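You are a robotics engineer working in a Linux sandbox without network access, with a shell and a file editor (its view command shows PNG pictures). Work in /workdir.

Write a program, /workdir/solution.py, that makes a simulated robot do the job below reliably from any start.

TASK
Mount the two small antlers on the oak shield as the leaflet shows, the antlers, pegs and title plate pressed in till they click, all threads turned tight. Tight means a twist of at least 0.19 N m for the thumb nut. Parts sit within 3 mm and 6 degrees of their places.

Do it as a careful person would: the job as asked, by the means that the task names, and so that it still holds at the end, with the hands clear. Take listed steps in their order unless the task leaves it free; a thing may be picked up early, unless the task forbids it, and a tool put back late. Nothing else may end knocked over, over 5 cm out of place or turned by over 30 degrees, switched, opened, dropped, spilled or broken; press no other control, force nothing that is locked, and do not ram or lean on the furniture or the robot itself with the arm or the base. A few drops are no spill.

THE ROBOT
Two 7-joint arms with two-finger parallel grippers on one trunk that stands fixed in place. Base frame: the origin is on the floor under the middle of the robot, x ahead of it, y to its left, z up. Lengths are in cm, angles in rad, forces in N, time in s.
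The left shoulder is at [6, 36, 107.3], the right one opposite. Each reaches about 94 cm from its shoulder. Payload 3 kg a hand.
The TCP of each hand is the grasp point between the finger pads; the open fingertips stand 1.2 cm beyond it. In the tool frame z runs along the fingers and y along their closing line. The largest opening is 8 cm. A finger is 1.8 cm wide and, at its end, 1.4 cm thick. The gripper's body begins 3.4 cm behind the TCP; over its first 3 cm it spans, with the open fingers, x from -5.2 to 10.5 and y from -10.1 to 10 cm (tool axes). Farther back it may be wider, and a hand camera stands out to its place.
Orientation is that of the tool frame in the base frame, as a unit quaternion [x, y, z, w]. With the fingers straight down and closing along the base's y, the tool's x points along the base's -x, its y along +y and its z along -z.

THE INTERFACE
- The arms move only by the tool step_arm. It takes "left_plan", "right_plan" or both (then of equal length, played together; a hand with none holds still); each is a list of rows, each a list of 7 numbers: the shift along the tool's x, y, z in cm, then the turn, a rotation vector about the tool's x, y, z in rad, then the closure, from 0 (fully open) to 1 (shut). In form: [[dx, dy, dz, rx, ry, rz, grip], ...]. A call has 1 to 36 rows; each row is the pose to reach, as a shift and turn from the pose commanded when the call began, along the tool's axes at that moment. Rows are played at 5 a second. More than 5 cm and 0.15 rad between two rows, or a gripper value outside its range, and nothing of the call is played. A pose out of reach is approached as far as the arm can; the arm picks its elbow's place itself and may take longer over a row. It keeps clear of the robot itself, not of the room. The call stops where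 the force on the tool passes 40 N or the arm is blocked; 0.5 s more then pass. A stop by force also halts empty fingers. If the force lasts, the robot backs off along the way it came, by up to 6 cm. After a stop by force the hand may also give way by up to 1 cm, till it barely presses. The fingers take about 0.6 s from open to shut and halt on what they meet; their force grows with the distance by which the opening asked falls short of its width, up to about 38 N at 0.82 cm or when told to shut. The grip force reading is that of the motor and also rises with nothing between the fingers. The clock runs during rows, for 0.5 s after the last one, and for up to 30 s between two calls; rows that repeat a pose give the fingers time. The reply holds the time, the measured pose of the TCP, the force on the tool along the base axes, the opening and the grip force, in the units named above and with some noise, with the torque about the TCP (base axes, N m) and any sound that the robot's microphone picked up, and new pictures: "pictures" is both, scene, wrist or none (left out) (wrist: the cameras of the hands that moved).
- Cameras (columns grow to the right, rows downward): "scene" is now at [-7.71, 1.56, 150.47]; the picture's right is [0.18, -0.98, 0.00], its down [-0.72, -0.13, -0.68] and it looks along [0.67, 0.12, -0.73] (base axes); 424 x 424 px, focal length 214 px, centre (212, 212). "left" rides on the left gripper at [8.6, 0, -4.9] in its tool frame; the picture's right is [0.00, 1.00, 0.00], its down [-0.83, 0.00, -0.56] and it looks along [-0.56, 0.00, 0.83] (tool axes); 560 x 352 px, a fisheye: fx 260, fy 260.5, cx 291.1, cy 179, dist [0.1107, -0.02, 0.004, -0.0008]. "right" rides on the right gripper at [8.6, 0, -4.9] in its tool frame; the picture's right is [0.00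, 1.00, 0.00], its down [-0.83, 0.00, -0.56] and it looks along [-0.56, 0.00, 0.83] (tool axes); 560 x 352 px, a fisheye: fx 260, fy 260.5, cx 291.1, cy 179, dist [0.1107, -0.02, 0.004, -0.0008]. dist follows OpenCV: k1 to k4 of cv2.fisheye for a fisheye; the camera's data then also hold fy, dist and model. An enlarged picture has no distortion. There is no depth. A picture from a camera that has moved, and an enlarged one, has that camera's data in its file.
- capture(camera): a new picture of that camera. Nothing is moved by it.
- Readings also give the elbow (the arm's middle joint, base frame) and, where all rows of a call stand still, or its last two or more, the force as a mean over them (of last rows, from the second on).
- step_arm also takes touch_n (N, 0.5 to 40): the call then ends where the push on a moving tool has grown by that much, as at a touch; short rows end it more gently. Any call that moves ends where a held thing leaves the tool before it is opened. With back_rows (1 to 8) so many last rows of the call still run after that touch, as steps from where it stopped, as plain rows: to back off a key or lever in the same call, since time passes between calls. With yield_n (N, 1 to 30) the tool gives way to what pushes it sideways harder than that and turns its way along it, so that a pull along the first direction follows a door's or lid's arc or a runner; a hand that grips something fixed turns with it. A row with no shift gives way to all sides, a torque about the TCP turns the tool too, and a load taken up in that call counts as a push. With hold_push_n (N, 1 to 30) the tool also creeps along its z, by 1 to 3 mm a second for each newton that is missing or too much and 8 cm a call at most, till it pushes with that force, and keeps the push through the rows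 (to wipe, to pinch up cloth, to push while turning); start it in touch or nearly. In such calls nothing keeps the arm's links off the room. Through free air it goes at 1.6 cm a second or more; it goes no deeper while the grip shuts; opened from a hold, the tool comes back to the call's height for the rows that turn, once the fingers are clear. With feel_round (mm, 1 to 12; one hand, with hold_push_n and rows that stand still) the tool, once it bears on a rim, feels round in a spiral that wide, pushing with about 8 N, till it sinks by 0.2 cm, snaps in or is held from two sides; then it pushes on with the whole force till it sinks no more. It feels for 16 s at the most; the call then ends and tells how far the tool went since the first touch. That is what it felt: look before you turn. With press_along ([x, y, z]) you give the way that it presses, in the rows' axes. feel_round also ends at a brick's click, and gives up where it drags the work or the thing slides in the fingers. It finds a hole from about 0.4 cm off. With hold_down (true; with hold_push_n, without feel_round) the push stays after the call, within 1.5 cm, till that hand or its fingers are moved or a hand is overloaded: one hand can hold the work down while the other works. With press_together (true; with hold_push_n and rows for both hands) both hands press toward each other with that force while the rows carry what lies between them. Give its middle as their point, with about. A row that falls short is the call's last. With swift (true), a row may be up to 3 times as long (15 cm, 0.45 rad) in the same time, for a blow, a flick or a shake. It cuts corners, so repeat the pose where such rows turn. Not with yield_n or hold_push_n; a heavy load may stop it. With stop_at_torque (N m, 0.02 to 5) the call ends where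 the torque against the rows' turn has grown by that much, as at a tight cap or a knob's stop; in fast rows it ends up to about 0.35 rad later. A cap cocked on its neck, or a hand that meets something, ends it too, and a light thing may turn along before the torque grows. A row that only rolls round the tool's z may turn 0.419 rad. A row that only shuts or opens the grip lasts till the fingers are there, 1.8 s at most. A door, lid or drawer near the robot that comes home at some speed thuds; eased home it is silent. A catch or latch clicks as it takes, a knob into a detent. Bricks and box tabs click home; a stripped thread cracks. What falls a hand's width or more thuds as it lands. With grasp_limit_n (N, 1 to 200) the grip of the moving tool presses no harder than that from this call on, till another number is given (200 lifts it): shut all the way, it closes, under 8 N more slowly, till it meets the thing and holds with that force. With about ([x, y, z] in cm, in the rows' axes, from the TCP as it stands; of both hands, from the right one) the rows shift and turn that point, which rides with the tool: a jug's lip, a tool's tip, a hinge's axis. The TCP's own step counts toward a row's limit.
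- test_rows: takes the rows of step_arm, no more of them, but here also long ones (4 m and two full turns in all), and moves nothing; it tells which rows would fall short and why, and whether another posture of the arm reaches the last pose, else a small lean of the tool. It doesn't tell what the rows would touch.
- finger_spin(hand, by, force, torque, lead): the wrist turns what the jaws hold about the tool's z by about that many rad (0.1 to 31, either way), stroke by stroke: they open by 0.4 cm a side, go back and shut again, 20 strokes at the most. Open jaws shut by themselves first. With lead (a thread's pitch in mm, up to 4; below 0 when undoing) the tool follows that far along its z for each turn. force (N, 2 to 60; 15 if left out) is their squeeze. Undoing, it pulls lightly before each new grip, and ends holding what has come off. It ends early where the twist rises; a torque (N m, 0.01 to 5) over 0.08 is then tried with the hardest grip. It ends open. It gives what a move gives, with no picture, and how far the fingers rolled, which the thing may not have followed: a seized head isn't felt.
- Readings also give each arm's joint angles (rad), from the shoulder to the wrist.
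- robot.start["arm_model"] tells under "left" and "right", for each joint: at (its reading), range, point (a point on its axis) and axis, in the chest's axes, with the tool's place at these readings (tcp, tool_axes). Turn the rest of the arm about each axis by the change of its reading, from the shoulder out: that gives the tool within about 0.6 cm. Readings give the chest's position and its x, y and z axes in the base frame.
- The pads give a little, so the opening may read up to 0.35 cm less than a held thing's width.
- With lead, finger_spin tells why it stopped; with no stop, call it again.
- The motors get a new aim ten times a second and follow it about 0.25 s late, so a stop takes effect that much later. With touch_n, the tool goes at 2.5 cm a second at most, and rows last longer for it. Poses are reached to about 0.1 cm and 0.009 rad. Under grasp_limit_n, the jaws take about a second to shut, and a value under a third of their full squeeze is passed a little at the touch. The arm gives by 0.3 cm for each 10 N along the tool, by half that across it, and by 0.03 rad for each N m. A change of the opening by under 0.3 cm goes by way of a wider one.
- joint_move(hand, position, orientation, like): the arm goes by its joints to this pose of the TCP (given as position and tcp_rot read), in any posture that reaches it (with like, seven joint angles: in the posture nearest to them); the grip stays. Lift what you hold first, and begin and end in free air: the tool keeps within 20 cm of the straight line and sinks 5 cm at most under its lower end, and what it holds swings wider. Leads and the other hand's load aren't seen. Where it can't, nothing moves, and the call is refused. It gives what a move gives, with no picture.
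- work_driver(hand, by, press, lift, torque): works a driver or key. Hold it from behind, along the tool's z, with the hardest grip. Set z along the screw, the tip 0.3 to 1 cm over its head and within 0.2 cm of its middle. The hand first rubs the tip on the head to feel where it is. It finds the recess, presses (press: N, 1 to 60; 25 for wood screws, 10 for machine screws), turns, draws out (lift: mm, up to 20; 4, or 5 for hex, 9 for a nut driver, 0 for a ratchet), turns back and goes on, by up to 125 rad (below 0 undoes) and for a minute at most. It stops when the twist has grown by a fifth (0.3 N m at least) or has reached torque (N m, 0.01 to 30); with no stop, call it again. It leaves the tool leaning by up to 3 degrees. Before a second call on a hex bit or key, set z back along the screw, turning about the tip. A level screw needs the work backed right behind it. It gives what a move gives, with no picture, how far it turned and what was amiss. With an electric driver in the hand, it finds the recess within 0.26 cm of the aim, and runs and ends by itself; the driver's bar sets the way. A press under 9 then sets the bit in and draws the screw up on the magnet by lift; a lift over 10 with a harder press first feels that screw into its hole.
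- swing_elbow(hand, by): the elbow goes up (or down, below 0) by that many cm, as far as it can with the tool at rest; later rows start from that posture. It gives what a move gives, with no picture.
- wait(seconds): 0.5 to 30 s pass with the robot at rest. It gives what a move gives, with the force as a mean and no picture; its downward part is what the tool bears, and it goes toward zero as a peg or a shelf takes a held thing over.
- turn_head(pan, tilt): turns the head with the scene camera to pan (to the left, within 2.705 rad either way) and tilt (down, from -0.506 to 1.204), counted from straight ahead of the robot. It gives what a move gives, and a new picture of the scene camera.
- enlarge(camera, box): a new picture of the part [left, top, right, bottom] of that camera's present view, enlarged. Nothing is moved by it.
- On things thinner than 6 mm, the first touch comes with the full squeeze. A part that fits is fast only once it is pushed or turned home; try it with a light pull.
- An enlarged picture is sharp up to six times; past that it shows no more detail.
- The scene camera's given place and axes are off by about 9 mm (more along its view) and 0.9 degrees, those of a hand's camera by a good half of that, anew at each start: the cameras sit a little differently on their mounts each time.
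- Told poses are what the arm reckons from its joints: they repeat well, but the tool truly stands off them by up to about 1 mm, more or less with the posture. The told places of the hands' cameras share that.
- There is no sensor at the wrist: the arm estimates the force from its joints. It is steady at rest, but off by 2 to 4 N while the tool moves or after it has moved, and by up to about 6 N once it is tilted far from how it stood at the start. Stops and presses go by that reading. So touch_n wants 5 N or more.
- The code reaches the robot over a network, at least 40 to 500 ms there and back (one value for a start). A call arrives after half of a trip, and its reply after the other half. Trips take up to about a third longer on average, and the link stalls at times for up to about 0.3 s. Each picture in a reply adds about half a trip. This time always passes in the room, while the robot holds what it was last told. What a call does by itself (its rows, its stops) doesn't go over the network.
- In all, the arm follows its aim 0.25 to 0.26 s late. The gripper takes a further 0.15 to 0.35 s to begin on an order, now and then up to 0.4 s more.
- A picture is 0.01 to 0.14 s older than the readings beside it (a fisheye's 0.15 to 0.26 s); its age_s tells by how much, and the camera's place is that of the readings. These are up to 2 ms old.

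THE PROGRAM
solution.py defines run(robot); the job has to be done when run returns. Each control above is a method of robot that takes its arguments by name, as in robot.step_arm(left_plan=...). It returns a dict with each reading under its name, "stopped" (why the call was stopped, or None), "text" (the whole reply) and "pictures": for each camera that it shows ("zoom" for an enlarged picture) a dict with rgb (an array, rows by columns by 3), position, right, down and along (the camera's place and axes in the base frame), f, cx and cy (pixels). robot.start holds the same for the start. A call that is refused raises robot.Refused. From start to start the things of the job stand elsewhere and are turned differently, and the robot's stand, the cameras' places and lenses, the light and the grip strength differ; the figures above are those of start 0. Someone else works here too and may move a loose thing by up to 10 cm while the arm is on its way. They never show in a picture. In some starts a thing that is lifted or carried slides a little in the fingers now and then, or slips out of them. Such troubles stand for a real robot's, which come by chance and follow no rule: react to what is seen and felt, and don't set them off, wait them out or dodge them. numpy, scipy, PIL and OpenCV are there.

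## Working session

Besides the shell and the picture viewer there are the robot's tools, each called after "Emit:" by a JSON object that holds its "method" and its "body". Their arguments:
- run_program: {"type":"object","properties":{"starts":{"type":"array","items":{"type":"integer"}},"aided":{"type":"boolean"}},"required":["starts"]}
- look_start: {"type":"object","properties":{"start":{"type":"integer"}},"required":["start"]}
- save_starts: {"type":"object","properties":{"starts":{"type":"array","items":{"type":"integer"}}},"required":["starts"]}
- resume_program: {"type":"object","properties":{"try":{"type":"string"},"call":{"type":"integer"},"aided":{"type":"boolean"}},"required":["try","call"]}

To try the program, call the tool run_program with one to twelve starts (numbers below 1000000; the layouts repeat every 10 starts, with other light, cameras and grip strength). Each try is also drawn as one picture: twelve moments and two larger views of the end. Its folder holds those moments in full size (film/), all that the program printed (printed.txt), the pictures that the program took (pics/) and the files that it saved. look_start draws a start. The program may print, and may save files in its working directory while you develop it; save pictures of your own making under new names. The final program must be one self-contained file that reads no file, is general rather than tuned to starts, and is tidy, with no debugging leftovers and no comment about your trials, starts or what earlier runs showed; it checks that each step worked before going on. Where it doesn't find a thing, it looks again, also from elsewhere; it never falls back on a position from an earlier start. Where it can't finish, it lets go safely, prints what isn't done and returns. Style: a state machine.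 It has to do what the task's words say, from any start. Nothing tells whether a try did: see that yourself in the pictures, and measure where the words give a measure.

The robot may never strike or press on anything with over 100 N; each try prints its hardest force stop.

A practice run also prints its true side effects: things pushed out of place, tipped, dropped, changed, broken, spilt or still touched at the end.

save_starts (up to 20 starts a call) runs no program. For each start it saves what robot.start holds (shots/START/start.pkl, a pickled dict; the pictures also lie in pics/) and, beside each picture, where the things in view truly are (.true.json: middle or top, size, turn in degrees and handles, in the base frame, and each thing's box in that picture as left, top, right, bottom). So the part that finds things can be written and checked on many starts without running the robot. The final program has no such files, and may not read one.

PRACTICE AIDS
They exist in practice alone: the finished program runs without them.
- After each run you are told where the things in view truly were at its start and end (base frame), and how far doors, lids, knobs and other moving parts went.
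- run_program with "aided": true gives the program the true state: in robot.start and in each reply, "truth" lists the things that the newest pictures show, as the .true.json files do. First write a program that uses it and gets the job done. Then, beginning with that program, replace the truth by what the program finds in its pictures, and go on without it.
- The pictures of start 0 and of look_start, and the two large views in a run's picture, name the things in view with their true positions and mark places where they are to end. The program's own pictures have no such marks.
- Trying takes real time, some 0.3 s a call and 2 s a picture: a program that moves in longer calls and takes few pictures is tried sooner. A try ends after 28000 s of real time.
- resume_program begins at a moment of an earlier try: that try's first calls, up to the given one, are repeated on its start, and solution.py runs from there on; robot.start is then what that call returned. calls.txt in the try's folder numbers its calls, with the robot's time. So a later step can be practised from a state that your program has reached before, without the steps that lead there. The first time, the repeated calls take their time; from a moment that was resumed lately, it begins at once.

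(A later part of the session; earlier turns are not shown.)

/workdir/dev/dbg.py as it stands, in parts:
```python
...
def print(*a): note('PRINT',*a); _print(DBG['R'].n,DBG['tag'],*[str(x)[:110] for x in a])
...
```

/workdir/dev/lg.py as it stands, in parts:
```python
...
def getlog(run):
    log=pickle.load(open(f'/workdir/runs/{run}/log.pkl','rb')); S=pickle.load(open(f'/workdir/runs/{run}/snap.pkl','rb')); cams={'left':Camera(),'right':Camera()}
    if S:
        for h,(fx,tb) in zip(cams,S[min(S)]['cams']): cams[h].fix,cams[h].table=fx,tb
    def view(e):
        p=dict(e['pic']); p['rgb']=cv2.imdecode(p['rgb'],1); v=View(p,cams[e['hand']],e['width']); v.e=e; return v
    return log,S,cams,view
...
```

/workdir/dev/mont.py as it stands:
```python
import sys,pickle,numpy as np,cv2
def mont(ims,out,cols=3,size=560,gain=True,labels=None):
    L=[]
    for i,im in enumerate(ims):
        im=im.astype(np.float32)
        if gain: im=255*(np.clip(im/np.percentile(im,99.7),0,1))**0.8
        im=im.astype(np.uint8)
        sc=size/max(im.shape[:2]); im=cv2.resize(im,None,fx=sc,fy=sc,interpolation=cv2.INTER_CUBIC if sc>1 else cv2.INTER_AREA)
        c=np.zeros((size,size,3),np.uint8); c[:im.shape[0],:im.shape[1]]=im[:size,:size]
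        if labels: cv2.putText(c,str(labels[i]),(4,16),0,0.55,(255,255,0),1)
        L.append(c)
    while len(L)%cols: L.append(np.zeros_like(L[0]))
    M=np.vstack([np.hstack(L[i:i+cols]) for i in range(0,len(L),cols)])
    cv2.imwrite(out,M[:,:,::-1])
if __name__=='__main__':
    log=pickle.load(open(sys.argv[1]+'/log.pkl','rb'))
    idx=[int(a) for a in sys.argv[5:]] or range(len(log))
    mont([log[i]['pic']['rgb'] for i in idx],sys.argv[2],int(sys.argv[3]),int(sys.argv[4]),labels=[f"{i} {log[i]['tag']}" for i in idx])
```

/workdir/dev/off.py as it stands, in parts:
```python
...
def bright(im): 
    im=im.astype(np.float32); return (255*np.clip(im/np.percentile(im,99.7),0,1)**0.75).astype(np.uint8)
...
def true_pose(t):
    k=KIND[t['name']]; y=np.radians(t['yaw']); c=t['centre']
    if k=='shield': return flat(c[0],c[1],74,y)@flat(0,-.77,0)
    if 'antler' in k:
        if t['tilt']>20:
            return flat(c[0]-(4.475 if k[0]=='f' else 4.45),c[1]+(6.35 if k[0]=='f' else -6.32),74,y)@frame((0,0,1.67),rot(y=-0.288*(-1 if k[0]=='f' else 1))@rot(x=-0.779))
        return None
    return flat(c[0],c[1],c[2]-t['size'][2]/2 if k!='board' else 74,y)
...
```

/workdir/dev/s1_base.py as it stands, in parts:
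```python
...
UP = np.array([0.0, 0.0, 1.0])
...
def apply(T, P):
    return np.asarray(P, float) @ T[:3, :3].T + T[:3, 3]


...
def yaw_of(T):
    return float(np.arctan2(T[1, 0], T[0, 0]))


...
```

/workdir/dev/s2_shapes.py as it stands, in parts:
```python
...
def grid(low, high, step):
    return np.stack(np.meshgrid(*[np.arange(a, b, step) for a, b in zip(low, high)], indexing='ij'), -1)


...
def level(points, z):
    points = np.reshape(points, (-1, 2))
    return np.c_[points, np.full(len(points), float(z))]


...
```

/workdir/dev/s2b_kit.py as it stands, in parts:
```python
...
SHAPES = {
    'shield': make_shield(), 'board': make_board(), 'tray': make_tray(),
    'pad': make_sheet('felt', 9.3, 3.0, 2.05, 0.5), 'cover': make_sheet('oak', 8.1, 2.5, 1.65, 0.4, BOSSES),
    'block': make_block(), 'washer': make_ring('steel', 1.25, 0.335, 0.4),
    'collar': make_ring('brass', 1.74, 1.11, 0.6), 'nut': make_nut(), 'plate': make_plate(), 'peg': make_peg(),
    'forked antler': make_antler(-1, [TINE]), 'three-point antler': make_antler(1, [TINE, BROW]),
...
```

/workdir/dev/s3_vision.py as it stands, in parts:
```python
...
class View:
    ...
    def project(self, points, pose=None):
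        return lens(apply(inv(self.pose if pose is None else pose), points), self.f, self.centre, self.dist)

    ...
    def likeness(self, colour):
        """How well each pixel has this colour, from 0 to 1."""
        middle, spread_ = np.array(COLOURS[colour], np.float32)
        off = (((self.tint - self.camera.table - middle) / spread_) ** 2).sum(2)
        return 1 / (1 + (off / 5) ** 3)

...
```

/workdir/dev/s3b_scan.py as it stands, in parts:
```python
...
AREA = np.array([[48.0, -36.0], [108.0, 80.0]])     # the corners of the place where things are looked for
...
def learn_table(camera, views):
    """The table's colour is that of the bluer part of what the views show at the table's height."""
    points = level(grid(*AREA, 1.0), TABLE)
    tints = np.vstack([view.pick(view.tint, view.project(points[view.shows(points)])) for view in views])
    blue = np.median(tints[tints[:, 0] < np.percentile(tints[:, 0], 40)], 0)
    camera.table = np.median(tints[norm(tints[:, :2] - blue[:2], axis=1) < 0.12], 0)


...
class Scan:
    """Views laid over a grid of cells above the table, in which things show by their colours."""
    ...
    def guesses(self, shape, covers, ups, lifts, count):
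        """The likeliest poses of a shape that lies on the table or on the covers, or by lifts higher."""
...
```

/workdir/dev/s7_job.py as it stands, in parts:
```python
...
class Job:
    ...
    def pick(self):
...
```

```bash
cd /workdir/dev && cat s6_bench.py dbg.py mk.py lg.py
```

```text
# ---------------------------------------------------------------- the bench

KIT = ['shield', 'board', 'block', 'forked antler', 'three-point antler', 'pad', 'cover', 'tray', 'plate',
       'collar', 'collar', 'nut', 'nut', 'washer', 'washer', 'peg', 'peg', 'peg']     # large things first
GOOD = 0.62         # the share of a thing's edges that must agree with a picture


class Trouble(Exception):
    """A step did not go as it should."""


class Thing:
    def __init__(self, kind):
        self.kind, self.shape = kind, SHAPES[kind]
        self.pose = None            # where it was last seen
        self.known = False          # whether it is taken to be there still
        self.seat = None            # its pose on the shield, once it is mounted
        self.legible = 0.0          # for the plate: how sure it is that its lettering runs along its x

    @property
    def middle(self):
        return apply(self.pose, self.shape.middle)

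    def read(self, view):
        """Turns the plate's pose half round if its lettering says so, and tells whether it did."""
        if self.kind != 'plate' or unit(view.pose[:3, 3] - self.middle) @ self.pose[:3, 2] < 0.3:
            return False
        self.legible += legibility(view, self.pose) * min(1.0, view.scale(self.middle) / 12)
        if self.legible >= 0:
            return False
        self.pose, self.legible = self.pose @ flat(0, 0, 0, np.pi), -self.legible
        return True


def backed(hand, by):
    return hand @ flat(0, 0, -by)


class Bench:
    """The arms, and what is known of the things on the table."""

    def __init__(self, robot):
        self.arms = [Arm(robot, side, robot.start) for side in ('left', 'right')]
        self.things = [Thing(kind) for kind in KIT]
        self.shield, self.board = self.things[:2]
        self.table = AREA

    def covers(self, *but):
        return [(thing.shape, thing.pose) for thing in self.things if thing.known and thing not in but]

    def room(self, *but):
        return Room(self.covers(*but), self.table[1, 0])

    def mounted(self):
        return [thing for thing in self.things if thing.seat is not None]

    def loose(self):
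        return [thing for thing in self.things if thing.seat is None and thing.kind in PARTS]

    def put(self, thing, T):
        thing.pose, thing.known = T, True
        for part in self.mounted() if thing is self.shield else ():
            part.pose = T @ part.seat

    # moving

    def travel(self, arm, goal, load=None):
        """Brings the hand, and the thing load in it, over all that stands in the way to the pose goal."""
        for other in self.arms:
            if other is not arm:
                self.park(other)
        self.cruise(arm, goal, load)

    def cruise(self, arm, goal, load=None):
        room, way = self.room(load), np.array([arm.pose] + arm.way([goal], 2.0))
        lifts = room.hand_lifts(arm, way, np.full(len(way), min(arm.width, 8.0)), 3.0, (1.6,))[0] + 1.5
        if load:
            held = apply(inv(arm.pose) @ load.pose, load.shape.body)
            lifts = np.maximum(lifts, room.lift(np.array([apply(T, held) for T in way]), 2.0) + 1.5)
        height = (way[:, 2, 3] + lifts).max()
        corners = [shifted(T, max(height - T[2, 3], 0) * UP) for T in (arm.pose, goal)] if lifts.max() > 0 else []
        stops = [T for T, end in zip(corners, (arm.pose, goal)) if gap(T, end)[0] > 0.1]
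        stopped = arm.go(*stops, goal, pace=3.0 if load else 4.5)['stopped']
        if stopped:
            raise Trouble(stopped)
        if gap(arm.pose, goal)[0] > 0.3 or gap(arm.pose, goal)[1] > 0.03:
            arm.settle(goal)

    def park(self, arm):
        home = hand_pose(arm.shoulder + [36.0, 0.0, -4.0], 0.0)
        if gap(arm.pose, home)[0] > 3:
            self.cruise(arm, home)

    def peer(self, arm, point, distance, yaw, lean=0.0):
        """A picture of the point from that far off, the hand turned to yaw and leaning as much as its reach asks."""
        side = np.cross(unit((point - arm.shoulder) * [1, 1, 0]), UP)
        for turn, more in product((0.0, 0.4, -0.4), (0.0, 0.15, 0.3, 0.45, 0.6)):
            T = hand_pose((0, 0, 0), yaw + turn, min(lean + more, 0.7) * side)
            T = shifted(T, point - apply(T @ MOUNT, [0, 0, distance]))
            T = shifted(T, max(self.room().hand_lifts(arm, T[None], np.array([8.0]), 0, (1.6,)).item() + 2, 0) * UP)
            if arm.strain(T) < 2.5:
                arm.grip = 0.0
                self.travel(arm, T)
                return [arm.look()]
        return []

    # seeing

    def riders(self, thing):
        return [(part.shape, part.seat) for part in self.mounted()] if thing is self.shield else []

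    def match(self, thing, T, views, span, sigma, step=0.2, pivot=None):
        but = [thing, *self.mounted()] if thing is self.shield else [thing]
        return fit(thing.shape, T, views, span, sigma, pivot, self.covers(*but), step, self.riders(thing))

    def locate(self, thing, view):
        """Measures anew where a thing lies that is about where it was; tells whether the view shows it."""
        turn = 0.0 if not thing.shape.turns and tilt_of(thing.pose) < 0.3 else 0.05 + 0.3 / thing.shape.radius
        sigma = [0.5, 0.5, 0.08, 0.004, 0.004, 0.1] if thing is self.shield else [0.5, 0.5, 0.04, 0.015, 0.015, turn]
        best = self.match(thing, thing.pose, [view], [0.3, 0.3, 0, 0, 0, 0.2 * turn], sigma)
        if best.match < 0.8:
            wide = self.match(thing, thing.pose, [view], [1.6, 1.6, 0, 0, 0, 1.5 * turn], sigma)
            best = wide if wide.match > best.match + 0.05 else best
        if best.match > GOOD and best.seen > 0.2:
            self.put(thing, lying(best.pose, TABLE) if thing is self.shield else best.pose)
            return best
        return None

    def find(self, thing, scan, anyhow=False):
        """Looks for a thing in a scan, lying as usual or anyhow; tells whether it is there."""
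        shape, but = thing.shape, [thing, *self.mounted()] if thing is self.shield else [thing]
        covers, turn = self.covers(*but), 0.12 * (shape.turns > 0 or anyhow)
        if thing.kind == 'tray':
            guesses = [(0.5, flat(*sheet.pose[:2, 3], TABLE, yaw_of(sheet.pose)) @ flat(0, y, 0))
                       for sheet in self.things if sheet.kind in ('pad', 'cover') and sheet.known for y in (-4.5, 4.5)]
        else:
            guesses = scan.guesses(shape, covers, shape.ups if anyhow else shape.ups[:1],
                                   (0, 1.6) if thing.kind in ('pad', 'cover') else (0,), 8 if anyhow else 4)
        found = []
        for score, T in guesses:
            points = apply(T, spread(shape.body, 20))
            views = sorted(scan.views, key=lambda view: -view.shows(points, covers).mean() * view.scale(T[:3, 3]))[:4]
            best = self.match(thing, T, views, [0.8, 0.8, 0, 0, 0, turn], [1, 1, 0.05, 0.01, 0.01, 0.2], 0.25)
            if thing.kind in PARTS and (anyhow or thing.kind == 'plate' or 'antler' in thing.kind):
                free = self.match(thing, best.pose, views, [0.6, 0.6, 0.9, 0, 0, 0], [1, 1, 0.6, 0.1, 0.1, 0.2], 0.25)
                if anyhow and free.match < 0.85:
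                    free = self.match(thing, free.pose, views, [0.3, 0.3, 0.3, 0.3, 0.3, 0], [1, 1, 1, 0.3, 0.3, 0.3], 0.25)
                best = free if free.match > best.match + 0.03 else best
            if best.match > GOOD and best.seen > 0.3:
                found.append((score + best.match, best.pose, views))
        if found:
            _, T, views = max(found, key=lambda entry: entry[0])
            self.put(thing, T if thing.kind in PARTS else lying(T, TABLE))
            thing.legible = 0.0
            for view in views:
                thing.read(view)
        return bool(found)

    def sweep(self, arm, turn=0.0):
        """Pictures of the arm's side of the table: a row from the near edge, then a row from farther out."""
        ys = arm.shoulder[1] + np.array([-22.0, 0.0, 22.0] if arm.sign > 0 else [40.0, 18.0])
        spots = [((71.0, y, TABLE), 36.0, turn, 0.0) for y in ys]
        spots += [((77.0, y, TABLE), 34.0, turn + np.pi, 0.5) for y in ys[::-1]]
        return [view for point, *rest in spots for view in self.peer(arm, np.array(point), *rest)]

    def adjust(self, arm, thing, views):
        """Finds how the arm's camera sits by looking at a flat thing from all round; gives the new views."""
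        start = arm.bearing(thing.middle, -UP)
        close = [view for turn in (-2.3, -0.8, 0.7, 2.2) for view in self.peer(arm, thing.middle, 20.0, start + turn)]
        for span in ([1.5, 1.5, 1.2, 0, 0, 0.05], [0] * 6):
            fits = [self.match(thing, thing.pose, [view], span, [1, 1, 1, 0.02, 0.02, 0.05], 0.3) for view in views + close]
            fits = [f for f in fits if f.seen > 0.5 and f.match > 0.45]
            if len(fits) < 3:
                raise Trouble(f'the {thing.kind} shows too badly to check the camera by')
            thing.pose = calibrate(arm.camera, [f.sights[0] for f in fits], thing.pose)
        if np.median([gap(f.pose, thing.pose)[0] for f in fits[-3:]]) > 0.2:
            raise Trouble(f'the pictures of the {thing.kind} disagree')
        return close

    def survey(self, turn):
        """Sets up both cameras and finds all that can be seen."""
        views = []
        for arm, mark in zip(self.arms, (self.shield, self.board)):
            own = self.sweep(arm, turn)
            learn_table(arm.camera, own)
            if not self.find(mark, Scan(own, AREA)):
                raise Trouble(f'no {mark.kind} is to be seen')
            views += own + self.adjust(arm, mark, own)
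        self.table = Scan(views, AREA).table()
        scan = Scan(views, self.table + [[-1], [1]])
        for thing in self.things[2:]:
            self.find(thing, scan)

    def search(self, thing):
        """Looks for a missing thing: round where it was last seen, then all over the table, twice."""
        thing.known = False
        if thing.pose is not None:
            point = np.r_[np.clip(thing.middle[:2], *(self.table + [[4], [-4]])), TABLE + 1]
            arm = min(self.arms, key=lambda arm: norm(arm.shoulder - point))
            start = arm.bearing(point, -UP)
            views = [view for turn in (2.0, 0.0, -2.0) for view in self.peer(arm, point, 25.0, start + turn)]
            box = np.clip(point[:2] + [[-24], [24]], *(self.table + [[-1], [1]]))
            if views and self.find(thing, Scan(views, box), True):
                return True
        for turn in (0.0, 1.3):
            views = [view for arm in self.arms for view in self.sweep(arm, turn)]
            if self.find(thing, Scan(views, self.table + [[-1], [1]]), True):
                return True
        return False

    def recheck(self, view, near):
        """Marks as missing the loose things beside the thing near that the view should show but does not."""
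        for thing in self.loose():
            if thing.known and thing is not near and norm(thing.middle - near.middle) < 12 + thing.shape.radius:
                still = self.match(thing, thing.pose, [view], [0.4, 0.4, 0, 0, 0, 0], [0.5, 0.5, 0.1, 0.02, 0.02, 0.05])
                thing.known = still.match > 0.35 or still.seen < 0.85


# ---- debugging
import pickle, time, traceback
np.set_printoptions(precision=2,suppress=True,linewidth=200)
LOG=[]; OUT=[]; DBG={'tag':'','job':None}
KIND={'oak shield':'shield','backing pad':'pad','walnut block':'block','leather cover':'cover','thick washer':'washer','brass collar':'collar','thumb nut':'nut','title plate':'plate','hanging peg':'peg','forked antler':'forked antler','three-point antler':'three-point antler'}
_print=print
def note(*a): OUT.append(f"{DBG['R'].n:4d} "+' '.join(str(x) for x in a))
def print(*a): note('PRINT',*a); _print(DBG['R'].n,DBG['tag'],*[str(x)[:110] for x in a])
class Spy:
    def __init__(s,r): s.r=r; s.start=r.start; s.Refused=r.Refused; s.n=0; s.truth=r.start.get('truth'); s.last=r.start
    def __getattr__(s,name):
        f=getattr(s.r,name)
        def g(**k):
            j=DBG['job']
            r=f(**k); s.n+=1; s.last=r
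            if r.get('truth'): s.truth=r['truth']
            for c,p in (r.get('pictures') or {}).items():
                h=k.get('camera',c); arm=[a for a in j.bench.arms if a.side==h][0]
                q=dict(p); q['rgb']=cv2.imencode('.png',p['rgb'])[1]
                LOG.append(dict(n=s.n,cam=c,hand=h,pic=q,truth=r.get('truth'),tag=DBG['tag'],width=arm.width,fits=[]))
            if name in('step_arm','finger_spin'):
                h=k.get('hand') or ('left' if 'left_plan' in k else 'right'); o={a:b for a,b in k.items() if not a.endswith('_plan') and a not in('hand','press_along')}
                extra=[l for l in r['text'].split('\n') if not l.startswith(('left_','right_','chest','head','time','left joints','right joints','taken'))]
                if o or extra: note('   ',h[0],o,np.array(r[h+'_position']),'w',r[h+'_width'],'F',np.array(r[h+'_contact_force']),'Tz',r[h+'_ft_torque'][2],' | '.join(extra).replace('the commanded pose','cp').replace('the force on the tool changed by as much as was asked; cp now lies on the row\'s line, as far along as the tool got','TOUCH')[:230])
            return r
        return g
def snapshot(j):
    b=j.bench
    return dict(things=[(t.kind,t.pose,t.known,t.seat,t.legible) for t in b.things],table=b.table,cams=[(a.camera.fix,a.camera.table) for a in b.arms],steps=len(j.steps))
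SNAP={}
def _wrap_state(name):
    f=getattr(Job,name)
    def g(self,*a,**k):
        DBG['tag']=(self.steps[0][0][:6] if self.steps else 'end')+'.'+name; t=time.time()
        if name=='choose': SNAP[DBG['R'].n]=snapshot(self)
        note('==',DBG['tag'],'tries',self.tries,'t',DBG['R'].last.get('time'))
        r=f(self,*a,**k)
        if name=='choose' and r==self.pick:
            p=self.plan; note('   plan',p.arm.side,round(p.cost,1),'w',round(p.width,2),'at',self.thing.pose[:3,3],'G',p.grasp[:3,3],p.grasp[:3,2],'spot',None if p.spot is None else p.spot[:3,3],round(time.time()-t,1),'s')
        return r
    g.__name__=name; setattr(Job,name,g)
for _n in 'survey choose draw pick set_down insert push_home release check screw done recover finish'.split(): _wrap_state(_n)
_fit=fit
def fit(shape,T,views,span,sigma,*a,**k):
    f=_fit(shape,T,views,span,sigma,*a,**k); kind=[n for n,s in SHAPES.items() if s is shape][0]
    if len(views)==1 and LOG and not DBG['tag'].endswith('survey'):
        LOG[-1]['fits'].append((kind,T,f.pose,f.match,f.seen)); LOG[-1]['fix']=views[0].camera.fix
        c=apply(f.pose,shape.middle); tr=[t for t in (LOG[-1]['truth'] or []) if KIND.get(t['name'])==kind]; e=''
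        if tr and 'antler' not in kind:
            t=min(tr,key=lambda t:norm(np.array(t['centre'])-c)); e=f"err {c-t['centre']} tilt {np.degrees(tilt_of(f.pose)):.1f}/{t['tilt']}"
        note('      fit',kind,f'm{f.match:.2f} s{f.seen:.2f} d',c-apply(T,shape.middle),np.degrees(rotvec(f.pose[:3,:3]@T[:3,:3].T)).round(1),e)
    elif len(views)>1: note('      multi',kind,f'm{f.match:.2f} s{f.seen:.2f}',f.pose[:3,3],f.pose[2,:3],round(np.degrees(yaw_of(f.pose))))
    return f
def run(robot):
    R=DBG['R']=Spy(robot); j=DBG['job']=Job(R); t=time.time()
    try:
        if RESUME:
            s=pickle.loads(RESUME); b=j.bench; b.table=s['table']; j.steps=j.steps[len(j.steps)-s['steps']:]; j.surveyed=True
            for th,(k,p,kn,se,le) in zip(b.things,s['things']): th.pose,th.known,th.seat,th.legible=p,kn,se,le
            for a,(fx,tb) in zip(b.arms,s['cams']): a.camera.fix,a.camera.table=fx,tb; a.aim_jaws(a.width)
            R.n=s['n']; j.survey=j.choose
        if STOP_AT:
            ch=j.choose
            def choose(): return None if j.steps and j.steps[0][0]==STOP_AT else ch()
            j.choose=choose
        j.run()
    except Exception: note(traceback.format_exc()); _print(traceback.format_exc()[-900:])
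    finally:
        open('trace.txt','w').write('\n'.join(OUT)+'\n'); pickle.dump(LOG,open('log.pkl','wb')); pickle.dump(SNAP,open('snap.pkl','wb')); _print('real',round(time.time()-t),'pics',len(LOG))
"""mk.py [final | resume RUN N] [stop KIND]"""
import sys,glob,pickle,ast
a=sys.argv[1:]
src=''.join(open(f).read() for f in sorted(glob.glob('/workdir/dev/s[1-8]*_*.py')))
if 'final' not in a:
    res=None
    if 'resume' in a:
        i=a.index('resume'); S=pickle.load(open(f'/workdir/runs/{a[i+1]}/snap.pkl','rb')); n=int(a[i+2]); s=S[n]; s['n']=n; res=pickle.dumps(s)
    src+=f"\nRESUME={res!r}\nSTOP_AT={a[a.index('stop')+1] if 'stop' in a else None!r}\n"+open('/workdir/dev/dbg.py').read()
    if 'extra' in a: src+=open('/workdir/dev/'+a[a.index('extra')+1]).read()
ast.parse(src); open('/workdir/solution.py','w').write(src)
"""load a debug log"""
from off import *
def getlog(run):
    log=pickle.load(open(f'/workdir/runs/{run}/log.pkl','rb')); S=pickle.load(open(f'/workdir/runs/{run}/snap.pkl','rb')); cams={'left':Camera(),'right':Camera()}
    if S:
        for h,(fx,tb) in zip(cams,S[min(S)]['cams']): cams[h].fix,cams[h].table=fx,tb
    def view(e):
        p=dict(e['pic']); p['rgb']=cv2.imdecode(p['rgb'],1); v=View(p,cams[e['hand']],e['width']); v.e=e; return v
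    return log,S,cams,view
if __name__=='__main__':
    log,S,cams,view=getlog(sys.argv[1]); a,b=int(sys.argv[2]),int(sys.argv[3]); cols=int(sys.argv[4]) if len(sys.argv)>4 else 3; z=float(sys.argv[5]) if len(sys.argv)>5 else 1
    ims=[]
    for e in log:
        if a<=e['n']<=b:
            v=view(e); last={}
            for f in e['fits']:
                if f[0] not in last or f[3]>last[f[0]][3] : last[f[0]]=f
            im=draw(v,[(SHAPES[k],f[2]) for k,f in last.items()],zoom=z)
            cv2.putText(im,f"{e['n']} {e['tag']}",(4,16),0,.55,(255,255,0),1); ims.append(im)
    while len(ims)%cols: ims.append(0*ims[0])
    cv2.imwrite('/workdir/pics/a.png',np.vstack([np.hstack(ims[i:i+cols]) for i in range(0,len(ims),cols)])[...,::-1])
```

```bash
cd /workdir/dev && cat s7_job.py
```

```text
# ---------------------------------------------------------------- the job

TIGHT = 0.25        # N m; the nuts need 0.19
TRIES = 9           # plans for each part


class Job:
    """The state machine. Each state is a method that gives the next state, or None at the end."""

    def __init__(self, robot):
        self.robot, self.bench = robot, Bench(robot)
        self.steps = [(kind, seat) for kind, part in PARTS.items() for seat in part.seats]
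        self.tries = 0
        self.surveyed = False
        self.thing = self.plan = self.arm = None
        self.grasp = None           # the tool's pose in the frame of the thing, while that is held
        self.clicked = False

    def run(self):
        state = self.survey
        while state:
            try:
                state = state()
            except (Trouble, self.robot.Refused) as trouble:
                print(f'{state.__name__}: {trouble}')
                self.tries += 1
                state = None if state == self.finish else self.recover if self.tries < TRIES else self.finish

    @property
    def part(self):
        return PARTS[self.steps[0][0]]

    @property
    def seat(self):
        return self.bench.shield.pose @ self.steps[0][1]

    # deciding

    def survey(self):
        for thing in self.bench.things:
            thing.known = False
        self.bench.survey(0.5 * self.tries)
        self.surveyed, self.tries = True, 0
        return self.choose

    def choose(self):
        bench, left = self.bench, self.bench.arms[0]
        if not self.steps or self.tries >= TRIES:
            return self.finish
        kind, self.clicked = self.steps[0][0], False
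        for thing in [bench.shield] + bench.loose():
            if not thing.known and not bench.search(thing):
                print(f'the {thing.kind} is nowhere to be seen')
                if thing is bench.shield or thing.kind == kind:
                    return self.finish
        screwing = any(kind == 'nut' for kind, _ in self.steps)
        if overreach(left, bench.shield.pose).max() > (0.6 if screwing else 3.0):
            return self.draw
        plans = [(plan_part(bench.arms, bench.room(thing), bench.table, kind, thing.pose, self.seat), thing)
                 for thing in bench.loose() if thing.kind == kind]
        if not any(plan for plan, _ in plans):
            raise Trouble(f'no hand can bring the {kind} to its place')
        self.plan, self.thing = min((pair for pair in plans if pair[0]), key=lambda pair: pair[0].cost)
        return self.pick

    def draw(self):
        """Draws the shield nearer by a stud, so that an upright hand reaches the nuts."""
        bench, shield, arm = self.bench, self.bench.shield, self.bench.arms[0]
        self.tries += 1
        stud, shift, way = plan_draw(arm, shield.pose, bench.room(shield, *bench.mounted(), *bench.loose()),
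                                     bench.room(shield, *bench.mounted()))
        swept = [(shield.shape, T) for T in way[::-2]]
        for thing in bench.loose():
            foot = level(apply(thing.pose, thing.shape.body)[:, :2], TABLE)
            if Room(swept, np.inf).lift(foot, 1.0) > 0.1:
                picks = first_holds(bench.arms, bench.room(thing), thing.kind, thing.pose, 60)
                room = Room(bench.covers(thing) + swept, bench.table[1, 0])
                self.thing, self.plan = thing, plan_relay(picks, room, bench.table, thing.kind, thing.pose,
                                                          thing.shape.ups[0], [(arm, None)])
                if self.plan:
                    return self.pick
        nuts = [part for part in bench.mounted() if part.kind == 'nut' and norm(part.seat[:2, 3] - stud[:2]) < 1]
        places = [(stud, level(line, 0)[0], 2.4 if nuts else 0.6, (0.0, 0.4, 0.8), 0.0) for line in circle(1, n=24)[:12]]
        ends = [Options(arm, bench.room(shield, *nuts), [T], pinches(shield.shape, places), 2.0)
                for T in (shield.pose, shifted(shield.pose, shift))]
        ends[0].costs += ends[1].costs
        cost, _, k = ends[0].best()
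        if not np.isfinite(cost):
            raise Trouble('the shield is out of reach')
        self.thing, self.arm = shield, arm
        grasps = ends[0].grasps
        if self.reach_for(grasps.poses[k], grasps.widths[k] + 2.0):
            arm.jaws(0.0, 30)
            arm.go(shifted(arm.pose, shift), pace=0.4, touch_n=15)
            bench.put(shield, way[-1])
            self.let_go(grasps.widths[k] + 2.0)
            shield.known = bool(bench.locate(shield, arm.look()))
        return self.choose

    # fetching

    def reach_for(self, grasp, opening):
        """Brings the open fingers round the thing, looking on the way; tells whether it lay where it was thought to."""
        bench, arm, thing, planned = self.bench, self.arm, self.thing, self.thing.pose
        arm.aim_jaws(opening)
        bench.travel(arm, backed(planned @ grasp, 9.0))
        for back in (3.5, 0.0, None):
            view = arm.look()
            thing.known = bool(bench.locate(thing, view))
            if thing.known and back and not self.tries:
                bench.recheck(view, thing)
            turned = thing.known and thing.read(view)
            if turned or gap(planned @ grasp, thing.pose @ grasp)[0] > 0.6 or not all(
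                    other.known for other in (thing, *bench.loose())):
                arm.go(backed(planned @ grasp, 9.0))
                self.tries += 1
                return False
            if back is not None:
                self.creep(backed(thing.pose @ grasp, back))
        if gap(arm.pose, thing.pose @ grasp)[0] > 0.25:
            self.creep(thing.pose @ grasp)
        return True

    def creep(self, goal):
        """Moves the hand a short way through free air, and stops at a touch."""
        for _ in range(3):
            self.arm.go(goal, pace=0.5, touch_n=8)
            if gap(self.arm.pose, goal)[0] < 0.07:
                return
        if gap(self.arm.pose, goal)[0] > 0.3:
            raise Trouble('the hand is held up')

    def pick(self):
        thing, plan = self.thing, self.plan
        arm = self.arm = plan.arm
        options = Options(arm, self.bench.room(thing), holdable(thing.shape, thing.pose),
                          Grasps([plan.grasp], [plan.width], [0]))
        thing.pose = options.poses[options.best()[1]]
        if not self.reach_for(plan.grasp, plan.width + SPARE):
            return self.choose
        arm.jaws(0.0, PARTS[thing.kind].squeeze)
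        if not -0.55 < arm.width - plan.width < 0.35:
            raise Trouble(f'the fingers did not close on the {thing.kind} as they should')
        self.grasp = plan.grasp
        return self.insert if plan.spot is None else self.set_down

    def carry(self, goal):
        """Brings the held thing to the pose goal, and gives a picture by which its place in the hand is known."""
        self.thing.pose = self.arm.pose @ inv(self.grasp)
        self.bench.travel(self.arm, goal @ self.grasp, self.thing)
        return self.eye_load()

    def eye_load(self):
        """Measures how the thing sits between the fingers, where it may have slid."""
        arm, thing, view = self.arm, self.thing, self.arm.look()
        thing.pose, pivot = arm.pose @ inv(self.grasp), backed(arm.pose, -0.5)
        twisty = 0.08 * ('antler' in thing.kind)
        sigma = np.array([0.3, 0.06, 0.08, 0.02 + twisty, 0.1, 0.02 + twisty])
        best = fit(thing.shape, thing.pose, [view], [0.3, 0, 0.2, twisty, 0.1, twisty], sigma, pivot, step=0.12)
        if best.match < 0.8 or thing.shape.apart(best.pose, thing.pose) > 0.3:
            wide = fit(thing.shape, thing.pose, [view], [1.2, 0, 1.2, 2 * twisty, 0.5, 2 * twisty], 4 * sigma, pivot,
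                       step=0.12)
            best = wide if wide.match > best.match + 0.02 else best
        if best.match < 0.5 or arm.width < self.plan.width - 0.8:
            raise Trouble(f'the {thing.kind} is not in the hand as it was')
        thing.pose = best.pose
        thing.read(view)
        self.grasp = inv(thing.pose) @ arm.pose
        return view

    def let_go(self, opening):
        self.arm.jaws(opening)
        self.grasp = None
        self.arm.go(backed(self.arm.pose, 2.0), backed(self.arm.pose, 9.0), pace=1.5)

    def set_down(self):
        """Lays the held thing on a free spot of the table, for a new grasp."""
        arm, thing, spot = self.arm, self.thing, self.plan.spot
        self.bench.recheck(self.carry(shifted(spot, 2.5 * UP)), thing)
        if gap(thing.pose, spot)[1] > 2.5:
            spot = spot @ flat(0, 0, 0, np.pi)
        arm.settle(shifted(spot @ self.grasp, 1.0 * UP))
        arm.go(shifted(spot @ self.grasp, -0.3 * UP), pace=0.15, touch_n=5)
        thing.pose = spot
        self.let_go(self.plan.width + 0.7)
        thing.known = bool(self.bench.locate(thing, arm.look()))
        self.tries += 1
        return self.choose

    # mounting

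    def seating(self):
        """The held part's pose in its seat that suits the hand, and how high over it the fingers must stop."""
        thing, seat = self.thing, self.seat
        if not thing.shape.turns:
            seat = frame(seat[:3, 3], swing(thing.pose[:3, 2], UP) @ thing.pose[:3, :3])
        options = Options(self.arm, self.bench.room(thing), seatings(thing.kind, seat),
                          Grasps([self.grasp], [self.plan.width], [0]), 0.7, self.part.drop + 0.25)
        options.costs += [[self.loyalty * gap(T, thing.pose)[1]] for T in options.poses]
        cost, i, _ = options.best()
        if not np.isfinite(cost):
            raise Trouble(f'as it is held, the {thing.kind} does not go to its place')
        return options.poses[i], min(options.lifts[i, 0], self.part.drop)

    def line_up(self, view):
        """Brings the held part just over its seat; gives that seat and the height at which to let go."""
        arm, shield = self.arm, self.bench.shield
        for _ in range(4):
            if not self.bench.locate(shield, view):
                shield.known = False
                raise Trouble('the shield is not where it was')
            seat, lift = self.seating()
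            over = shifted(seat, (self.part.entry + 0.45) * UP)
            shift, turn = gap(self.thing.pose, over)
            if shift > 2.0 or turn > 0.25:
                view = self.carry(shifted(over, 0.5 * UP))
                continue
            arm.settle(over @ self.grasp)
            if self.thing.shape.apart(self.thing.pose, shifted(seat, (self.thing.pose - seat)[2, 3] * UP)) < 0.25:
                break
            view = self.eye_load()
        return seat, lift

    def lower(self, seat, lift):
        """Lowers the part to lift over its seat, feeling for the way where it bears on a rim; gives its height."""
        arm = self.arm
        for attempt in range(4):
            height = (arm.pose @ inv(self.grasp) - seat)[2, 3]
            if height < lift + 0.1 or attempt == 3 or attempt and self.part.ending == 'click' and height < self.part.entry - 0.5:
                return height
            if attempt == 1:
                arm.feel(8.0, 4.0)
            else:
                arm.go(shifted(arm.pose, (lift - height) * UP), pace=0.25, touch_n=6)

    def insert(self):
        arm, part = self.arm, self.part
        self.loyalty = 0.0
        view = self.carry(shifted(self.seating()[0], (part.entry + 1.0) * UP))
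        self.loyalty = 2.0
        for _ in range(4):
            seat, lift = self.line_up(view)
            stages = [part.entry - 0.9, lift] if part.entry > 2 else [lift]
            for stage in stages:
                self.lower(seat, stage)
                self.bench.locate(self.bench.shield, self.eye_load())
                seat = frame(self.seat[:3, 3], seat[:3, :3])
                height = (self.thing.pose - seat)[2, 3]
                limit = part.entry - 0.4 if part.ending == 'click' else stage + 0.35
                if height > limit or self.thing.shape.apart(self.thing.pose, shifted(seat, height * UP)) > 0.6:
                    break
            else:
                return self.push_home if part.ending == 'click' else self.release
            arm.go(shifted(arm.pose, max(part.entry + 1.0 - height, 0.7) * UP), pace=1.0)
            view = self.eye_load()
        raise Trouble(f'the {self.thing.kind} does not go into its place')

    def push(self, depth, force):
        """Pushes down by depth at the most, and listens for a click."""
        reply = self.arm.go(shifted(self.arm.pose, -depth * UP), pace=0.15, touch_n=force)
        self.clicked |= 'snap' in reply['text'] or 'click' in reply['text']

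    def push_home(self):
        for force in (20, 27, 34):
            if not self.clicked:
                self.push((self.arm.pose @ inv(self.grasp) - self.seat)[2, 3] + 0.04 * force, force)
        return self.release

    def release(self):
        self.thing.pose = self.arm.pose @ inv(self.grasp)
        self.let_go(self.plan.width + 0.7)
        return self.check

    def misfit(self, view):
        """How far over its seat the part is at its highest, or None if it is not on the way to it."""
        bench, thing = self.bench, self.thing
        if not bench.locate(bench.shield, view):
            bench.shield.known = False
            return None
        seat = min(thing.shape.alike(self.seat), key=lambda T: gap(T, thing.pose)[1])
        fits = [bench.match(thing, shifted(seat, up * UP), [view], [0, 0, span, 0, tilt, 0],
                            [0.06, 0.06, 0.5, 0.03, 0.05, 0.02], 0.1, shifted(seat, up * UP))
                for up, span, tilt in ((0, 0, 0), (self.part.entry / 2, self.part.entry / 2, 0.1))]
        best = fits[1] if fits[1].match > fits[0].match + 0.06 else fits[0]
        if best.match < 0.5:
            return None
        thing.pose = best.pose
        return (apply(best.pose, thing.shape.body) - apply(seat, thing.shape.body))[:, 2].max()

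    def check(self):
        """Looks whether the part is in its seat, and presses on it with the fingertips if it stands proud."""
        part = self.part
        for attempt in range(3):
            proud = self.misfit(self.arm.look())
            if proud is None and not self.clicked:
                self.thing.known = False
                raise Trouble(f'the {self.thing.kind} is not in its place')
            if part.ending == 'screw' and proud < 0.45:
                return self.screw
            if self.clicked or part.ending == 'rest' and proud < 0.22:
                return self.done
            if attempt < 2 and part.top:
                self.press(proud)
        raise Trouble(f'the {self.thing.kind} does not sit right')

    def press(self, proud):
        arm, (height, opening) = self.arm, self.part.top
        tips = [hand_pose(height * UP, yaw) @ twist([0, 0, 0, 0, lean, 0]) @ flat(np.clip(4 * lean, -0.8, 0.8), 0, -1.2)
                for yaw in np.arange(12) * np.pi / 6 for lean in np.arange(-0.6, 0.7, 0.15)]
        options = Options(arm, self.bench.room(self.thing), [self.seat],
                          Grasps(tips, [opening] * len(tips), [0] * len(tips)), 0.0)
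        cost, _, k = options.best()
        if not np.isfinite(cost):
            raise Trouble(f'there is no room to press on the {self.thing.kind}')
        arm.jaws(opening)
        self.bench.travel(arm, shifted(options.hands[0, k], (proud + 1.0) * UP))
        self.push(proud + 2.2, 28 if self.part.ending == 'click' else 10)
        arm.go(backed(arm.pose, 9.0))
        arm.jaws(5.0)

    def screw(self):
        """Spins the nut down with an upright hand, centred anew each time, till it takes the twist asked for."""
        bench, arm, nut = self.bench, self.bench.arms[0], self.thing
        self.arm, height = arm, 1.85
        for _ in range(7):
            point = apply(self.seat, height * UP)
            hand = hand_pose(point, arm.bearing(point, -UP))
            arm.aim_jaws(3.6)
            if gap(arm.pose, hand)[0] > 1.5:
                nut.pose = self.seat
                bench.travel(arm, backed(hand, 3.0))
            if not bench.locate(bench.shield, arm.look()):
                bench.shield.known = False
                raise Trouble('the shield is not where it was')
            self.creep(frame(apply(self.seat, height * UP), hand[:3, :3]))
            reply = arm.spin(13.0, TIGHT)
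            height = max((arm.pose - self.seat)[2, 3], 1.45)
            if 'rose to the torque' in reply['text']:
                arm.go(backed(arm.pose, 9.0))
                proud = self.misfit(arm.look())
                if proud is not None and proud < -0.35:
                    return self.done
        raise Trouble('the nut does not come tight')

    def done(self):
        kind, seat = self.steps.pop(0)
        self.thing.seat = shifted(seat, -THREAD * UP) if kind == 'nut' else seat
        self.bench.put(self.bench.shield, self.bench.shield.pose)
        self.thing, self.tries = None, 0
        return self.choose

    # when things go wrong

    def holding(self):
        return self.grasp is not None and self.arm.width > self.plan.width - 0.8

    def recover(self):
        """Lays down what the hand still holds, or else backs off and counts the thing as missing."""
        bench, arm, thing = self.bench, self.arm, self.thing
        if not self.surveyed:
            return self.survey
        if self.holding():
            thing.pose = arm.pose @ inv(self.grasp)
            held = [(arm, Grasps([self.grasp], [self.plan.width], [0]))]
            for up in thing.shape.ups:
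                plan = plan_relay(held, bench.room(thing), bench.table, thing.kind, thing.pose, up, [(arm, None)])
                if plan:
                    self.plan = plan
                    return self.set_down
            self.lay_down()
        elif thing:
            if self.grasp is not None:
                thing.pose = arm.pose @ inv(self.grasp)
            self.let_go(arm.width + 1.0)
        if thing:
            thing.known = False
        return self.choose

    def lay_down(self):
        """Lowers the held thing where it is till it touches, and lets go."""
        self.arm.go(shifted(self.arm.pose, (TABLE - self.arm.pose[2, 3]) * UP), pace=0.5, touch_n=6)
        self.thing.pose = self.arm.pose @ inv(self.grasp)
        self.let_go(self.arm.width + 1.0)

    def finish(self):
        left = [kind for kind, _ in self.steps]
        print('not mounted: ' + ', '.join(left) if left else 'all parts are mounted')
        if self.holding():
            self.lay_down()
        for arm in self.bench.arms:
            self.bench.park(arm)
        return None


def run(robot):
    Job(robot).run()
```

```bash
cd /workdir/dev && cat off.py t1.py pr.py | head -150; head -40 ../runs/016_start20/trace.txt
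```

```text
"""offline helpers"""
import sys,pickle,glob,os
sys.path.insert(0,'/workdir/dev')
import numpy as np
np.set_printoptions(precision=3,suppress=True,linewidth=170)
for f in sorted(glob.glob('/workdir/dev/s[1-8]*_*.py')): exec(compile(open(f).read(),f,'exec'))
from mont import mont
def bright(im): 
    im=im.astype(np.float32); return (255*np.clip(im/np.percentile(im,99.7),0,1)**0.75).astype(np.uint8)
def draw(view,items,crop=None,zoom=1,covers=()):
    im=bright(view.rgb); im=cv2.resize(im,None,fx=zoom,fy=zoom,interpolation=cv2.INTER_CUBIC); U=[]
    for shape,T in items:
        sg=Sight(view,shape,T,covers); sg.place(T,T); uv,n=sg.uv,sg.normal; U.append(uv)
        if not len(uv): continue
        off,tr=view.find_edges(uv,n,2.5)
        for u,o,t in zip(uv,off,tr): cv2.circle(im,tuple(int(a) for a in np.round(((u+.5)*zoom-.5)*4)),3,(0,255,255) if t>.5 and abs(o)<1.5 else (255,0,0),-1,cv2.LINE_AA,2)
    if crop and sum(map(len,U)):
        U=np.vstack(U)*zoom; c=(U.min(0)+U.max(0))/2; h=(U.max(0)-U.min(0)).max()*0.6
        im=im[max(0,int(c[1]-h)):int(c[1]+h),max(0,int(c[0]-h)):int(c[0]+h)]
    return im

KIND={'oak shield':'shield','backing pad':'pad','walnut block':'block','leather cover':'cover','thick washer':'washer','brass collar':'collar','thumb nut':'nut','title plate':'plate','hanging peg':'peg','drilled parts board':'board','forked antler':'forked antler','three-point antler':'three-point antler'}
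def true_pose(t):
    k=KIND[t['name']]; y=np.radians(t['yaw']); c=t['centre']
    if k=='shield': return flat(c[0],c[1],74,y)@flat(0,-.77,0)
    if 'antler' in k:
        if t['tilt']>20:
            return flat(c[0]-(4.475 if k[0]=='f' else 4.45),c[1]+(6.35 if k[0]=='f' else -6.32),74,y)@frame((0,0,1.67),rot(y=-0.288*(-1 if k[0]=='f' else 1))@rot(x=-0.779))
        return None
    return flat(c[0],c[1],c[2]-t['size'][2]/2 if k!='board' else 74,y)
def load(run):
    log=pickle.load(open(f'/workdir/runs/{run}/log.pkl','rb')); cams={'left':Camera(),'right':Camera()}
    V=[]; truth={}
    for e in log:
        if e['hand'] not in cams: continue
        v=View(e['pic'],cams[e['hand']],e.get('width') or 8.0); v.hand=e['hand']; v.tag=e['tag']; v.truth=e.get('truth'); V.append(v)
        for t in e.get('truth') or []:
            if t['name'] in KIND: truth[(t['name'],round(t['centre'][0]),round(t['centre'][1]))]=t
    return V,cams,list(truth.values())
def poses(tr):
    P=[(KIND[t['name']],true_pose(t)) for t in tr if 'board' not in t['name']]
    w=max([T[:2,3] for n,T in P if n=='washer'],key=lambda p:p[1]); c=min([T[:2,3] for n,T in P if n=='collar'],key=lambda p:p[1])
    y=np.arctan2(*(c-w)[::-1]); P.append(('board',flat(*w,74,y)@flat(9.95,2.8,0)))
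    a=[T for n,T in P if n=='pad'][0]; b=[T for n,T in P if n=='cover'][0]
    P.append(('tray',flat(*(a[:2,3]+b[:2,3])/2,74,yaw_of(a))@flat(0,-.17,0)))
    return P
from pr import *
ORDER=[('shield',1),('board',1),('block',1),('forked antler',1),('three-point antler',1),('pad',1),('cover',1),('tray',1),('plate',1),('collar',2),('nut',2),('washer',2),('peg',3)]
for s,(V,cams,P) in data([int(a) for a in sys.argv[1:]]).items():
    t0=time.time()
    for h in cams: learn_table(cams[h],[v for v in V if v.hand==h and v.tag=='survey'])
    vv=[v for v in V if v.tag in('survey','start')]; box=Scan(vv,AREA).table(); sc=Scan(vv,box+[[-1,-1],[1,1]]); known=[]; line=f'{s}: {box.ravel()} '
    for k,n in ORDER:
        sh=SHAPES[k]; t=time.time()
        G=sc.guesses(sh,known,sh.ups[:1],(0,1.6) if k in('pad','cover') else (0,),n+2)
        R=[]
        for score,T in G:
            vs=sorted(V,key=lambda v:-v.shows(apply(T,spread(sh.body,20)),known).mean()*v.scale(T[:3,3]))[:4]
            f=fit(sh,T,vs,[.8,.8,.8*(k=='plate'),0,0,.12*(sh.turns>0)],[1,1,.3,.03,.03,.2],covers=known,step=.25)
            err=min(sh.apart(f.pose,Q) for m,Q in P if m==k)
            R.append((score,f.match,err,f.pose))
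        R.sort(key=lambda r:-r[0]-r[1]); known+=[(sh,r[3]) for r in R[:n]]
        line+=k[:6]+' '+' '.join(f'{r[0]*100:.0f}/{r[1]*100:.0f}/{r[2]:.1f}' for r in R[:n+1])+' | '
    print(line,round(time.time()-t0,1))
"""parameter refinement of a shape on the 013 dataset"""
from off import *
from scipy.spatial import cKDTree
import time
CAL=pickle.load(open('/workdir/dev/cal13.pkl','rb'))
def data(starts=range(10,20)):
    D={}
    for s in starts:
        V,cams,tr=load(f'013_start{s}'); P=poses(tr)
        for h in cams: cams[h].fix=CAL[s][h]
        P=[(n,CAL[s].get(n,T)) for n,T in P]
        D[s]=(V,cams,P)
    return D
def edges_only(make,p):
    old=Shape.prism; Shape.prism=lambda *a,**k:None
    try: return make(p)
    finally: Shape.prism=old
def prefine(make,p0,inst,free=(0,1,5),iters=4,reach=(.5,.3,.2,.15),prior=0.5,span=(1,1,0,0,0,.05)):
    """inst: list of [T,views,covers]"""
    p=np.array(p0,float); sig=np.full(6,1e-4); 
    for k in free: sig[k]=1 if k<3 else .1
    for it in range(iters):
        shape=make(p); obs=[]
        for I in inst:
            f=fit(shape,I[0],I[1],span if it==0 else [0]*6,sig,covers=I[2],step=.25); I[0]=f.pose; I[3:]=[f]
            for s in f.sights:
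                s.place(f.pose,frame(apply(f.pose,shape.middle)))
                off,tr=s.view.find_edges(s.uv,s.normal,max(2,reach[it]*s.view.scale(f.pose[:3,3])))
                obs.append((id(I),s.view,f.pose,s.uv,s.normal,off,tr*s.weight,np.einsum('na,nak->nk',s.normal,s.motion)[:,list(free)],s.keep))
        print('match',np.mean([I[3].match for I in inst]).round(3))
        J=[[] for o in obs]
        for k in range(len(p)):
            for h in (0.004,-0.004,0.001,-0.001):
                q=p.copy(); q[k]+=h; sh=edges_only(make,q)
                if len(sh.edges)==len(shape.edges) and len(sh.rings)==len(shape.rings): break
            for j,o in enumerate(obs):
                own=sh.contour(apply(inv(o[2]),o[1].pose[:3,3]))[0][o[8]]
                J[j].append(((o[1].project(apply(o[2],own))-o[3])*o[4]).sum(1)/h)
        ids=list(dict.fromkeys(o[0] for o in obs)); nf=len(free); N=len(p)+nf*len(ids)
        A=[];
        for j,o in enumerate(obs):
            a=np.zeros((len(o[3]),N),np.float32); a[:,:len(p)]=np.array(J[j]).T; k=len(p)+nf*ids.index(o[0]); a[:,k:k+nf]=o[7]; A.append(a)
        A=np.vstack(A); b=np.concatenate([o[5] for o in obs]); w0=np.concatenate([o[6] for o in obs]); dx=np.zeros(N)
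        lam=np.r_[np.ones(len(p))/np.asarray(prior)**2,np.tile(sig[list(free)]**-2.,len(ids))]
        for k in range(8):
            w=.1*w0/(1+((b-A@dx)/(2 if k<3 else .8))**2)
            H=(A.T*w.astype(np.float32))@A+np.diag(lam); g=(A.T*w)@b; g[:len(p)]+=lam[:len(p)]*(np.array(p0)-p)
            dx=np.linalg.solve(H,g)
        p+=dx[:len(p)]; print(it,p.round(2))
    print('sd',np.sqrt(np.diag(np.linalg.inv(H)))[:len(p)].round(3))
    return p
def instances(D,kind,hands=('left','right'),far=45):
    out=[]
    for s,(V,cams,P) in D.items():
        for n,T in P:
            if n==kind:
                vs=[v for v in V if v.hand in hands and np.linalg.norm(v.pose[:3,3]-T[:3,3])<far]
                out.append([T,vs,[(SHAPES[m],Q) for m,Q in P if Q is not T and m not in('board','tray','shield')]])
    return out
def sheet(shape,inst,n=12,out='/workdir/pics/a.png',size=320,cols=4,each=2):
    ims=[]
    for I in inst:
        for s in sorted(I[3].sights,key=lambda s:-s.share*s.view.scale(I[0][:3,3]))[:each]: ims.append(draw(s.view,[(shape,I[0])],True,4,I[2]))
    mont(ims[:n],out,cols,size,gain=False)
   0 == pad.survey tries 0 t 0.0
  14       multi shield m0.14 s1.00 [71.74 25.51 74.  ] [-0.01  0.    1.  ] 60
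  14       multi shield m0.18 s1.00 [69.3 28.4 74. ] [-0.  0.  1.] 177
  14       multi shield m0.17 s1.00 [71.62 25.57 74.  ] [-0. -0.  1.] 66
  14       multi shield m0.20 s1.00 [67.85 25.62 74.  ] [-0. -0.  1.] -11
  14 PRINT survey: no shield is to be seen
  14 == pad.recover tries 1 t None
  14 == pad.survey tries 1 t None
  28       multi shield m0.18 s1.00 [67.72 28.17 74.  ] [0.01 0.   1.  ] -177
  28       multi shield m0.22 s1.00 [67.58 24.84 74.  ] [-0.  0.  1.] -11
  28       multi shield m0.16 s1.00 [66.4  26.23 74.  ] [ 0. -0.  1.] -88
  28       multi shield m0.15 s1.00 [66.7  25.95 74.  ] [ 0. -0.  1.] -72
  28 PRINT survey: no shield is to be seen
  28 == pad.recover tries 2 t None
  28 == pad.survey tries 2 t None
  42       multi shield m0.14 s1.00 [67.55 27.09 74.  ] [-0. -0.  1.] -93
  42       multi shield m0.17 s1.00 [66.74 26.41 74.  ] [-0. -0.  1.] -71
  42       multi shield m0.16 s1.00 [67.46 27.83 74.  ] [0. 0. 1.] -104
  42       multi shield m0.14 s1.00 [67.99 27.99 74.  ] [0. 0. 1.] -123
  42 PRINT survey: no shield is to be seen
  42 == pad.recover tries 3 t None
  42 == pad.survey tries 3 t None
  56       multi shield m0.17 s1.00 [68.76 28.9  73.99] [-0. -0.  1.] -118
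  56       multi shield m0.14 s1.00 [67.84 27.48 74.  ] [-0.01  0.    1.  ] -89
  56       multi shield m0.15 s1.00 [66.83 26.76 74.  ] [-0. -0.  1.] -70
  56       multi shield m0.14 s1.00 [68.42 26.94 73.98] [-0.01  0.    1.  ] -83
  56 PRINT survey: no shield is to be seen
  56 == pad.recover tries 4 t None
  56 == pad.survey tries 4 t None
  71       multi shield m0.29 s0.99 [70.72 25.23 73.97] [0.   0.02 1.  ] 88
  71       multi shield m0.17 s0.95 [71.15 28.65 74.  ] [-0.  0.  1.] 138
  71       multi shield m0.29 s1.00 [70.72 25.23 73.97] [0.   0.02 1.  ] 88
  71       multi shield m0.18 s0.96 [67.03 28.47 74.01] [ 0. -0.  1.] -146
  71 PRINT survey: no shield is to be seen
  71 == pad.recover tries 5 t None
  71 == pad.survey tries 5 t None
  85       multi shield m0.19 s1.00 [71.05 24.39 73.99] [-0.  0.  1.] 38
  85       multi shield m0.19 s1.00 [71.22 24.77 74.  ] [0. 0. 1.] 55
  85       multi shield m0.20 s1.00 [70.84 24.65 73.99] [-0.  0.  1.] 32
  85       multi shield m0.23 s1.00 [71.32 26.05 74.  ] [-0.01 -0.01  1.  ] 79
```

```bash
cd /workdir/dev && cat > u1.py <<'E'
from lg import *
log,S,cams,view=getlog('016_start20')
V=[view(e) for e in log[:6]]
learn_table(cams['left'],V); print(cams['left'].table)
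print([ (t['centre'],t['yaw']) for t in log[0]['truth'] if t['name']=='oak shield'])
ims=[]
for v in V:
    ims.append(np.hstack([bright(v.rgb),np.dstack([(255*v.likeness('oak')).astype(np.uint8)]*3)]))
cv2.imwrite('/workdir/pics/a.png',np.vstack([np.hstack(ims[i:i+2]) for i in (0,2,4)])[::1,::1,::-1])
T=true_pose([t for t in log[0]['truth'] if t['name']=='oak shield'][0])
P=apply(T,level(grid((-8,-5),(8,10),1.0),2.0))
for v in V: 
    t=v.pick(v.tint,v.project(P))-cams['left'].table; print(np.median(t,0),t.std(0))
sc=Scan(V,AREA)
for s,G in sc.guesses(SHAPES['shield'],[],[UP],(0,),8): print(s,G[:3,3],np.degrees(yaw_of(G)))
print(T[:3,3])
E
python3 u1.py
```

```text
[-0.181  0.06   3.957]
[([70.1, 26.6, 77.5], 88.0)]
[ 1.286  0.118 -0.062] [0.099 0.031 0.107]
[1.24  0.107 0.023] [0.153 0.04  0.129]
[1.156 0.08  0.248] [0.197 0.041 0.115]
[0.979 0.024 0.193] [0.202 0.027 0.176]
[1.076 0.055 0.187] [0.172 0.036 0.317]
[1.19  0.089 0.083] [0.372 0.056 0.348]
0.61064917 [71.744 25.46  74.   ] 51.42857142857143
0.58777404 [68.542 28.508 74.   ] 174.85714285714286
0.58572173 [71.858 26.072 74.   ] 61.714285714285715
0.58430004 [67.957 25.41  74.   ] -10.285714285714299
0.5836911 [70.336 27.892 74.   ] 92.57142857142857
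0.5835964 [67.969 29.466 74.   ] -174.8571428571429
0.58333623 [69.588 25.078 74.   ] 20.571428571428573
0.5814103 [67.827 29.395 74.   ] -144.00000000000003
[70.87  26.573 74.   ]
```

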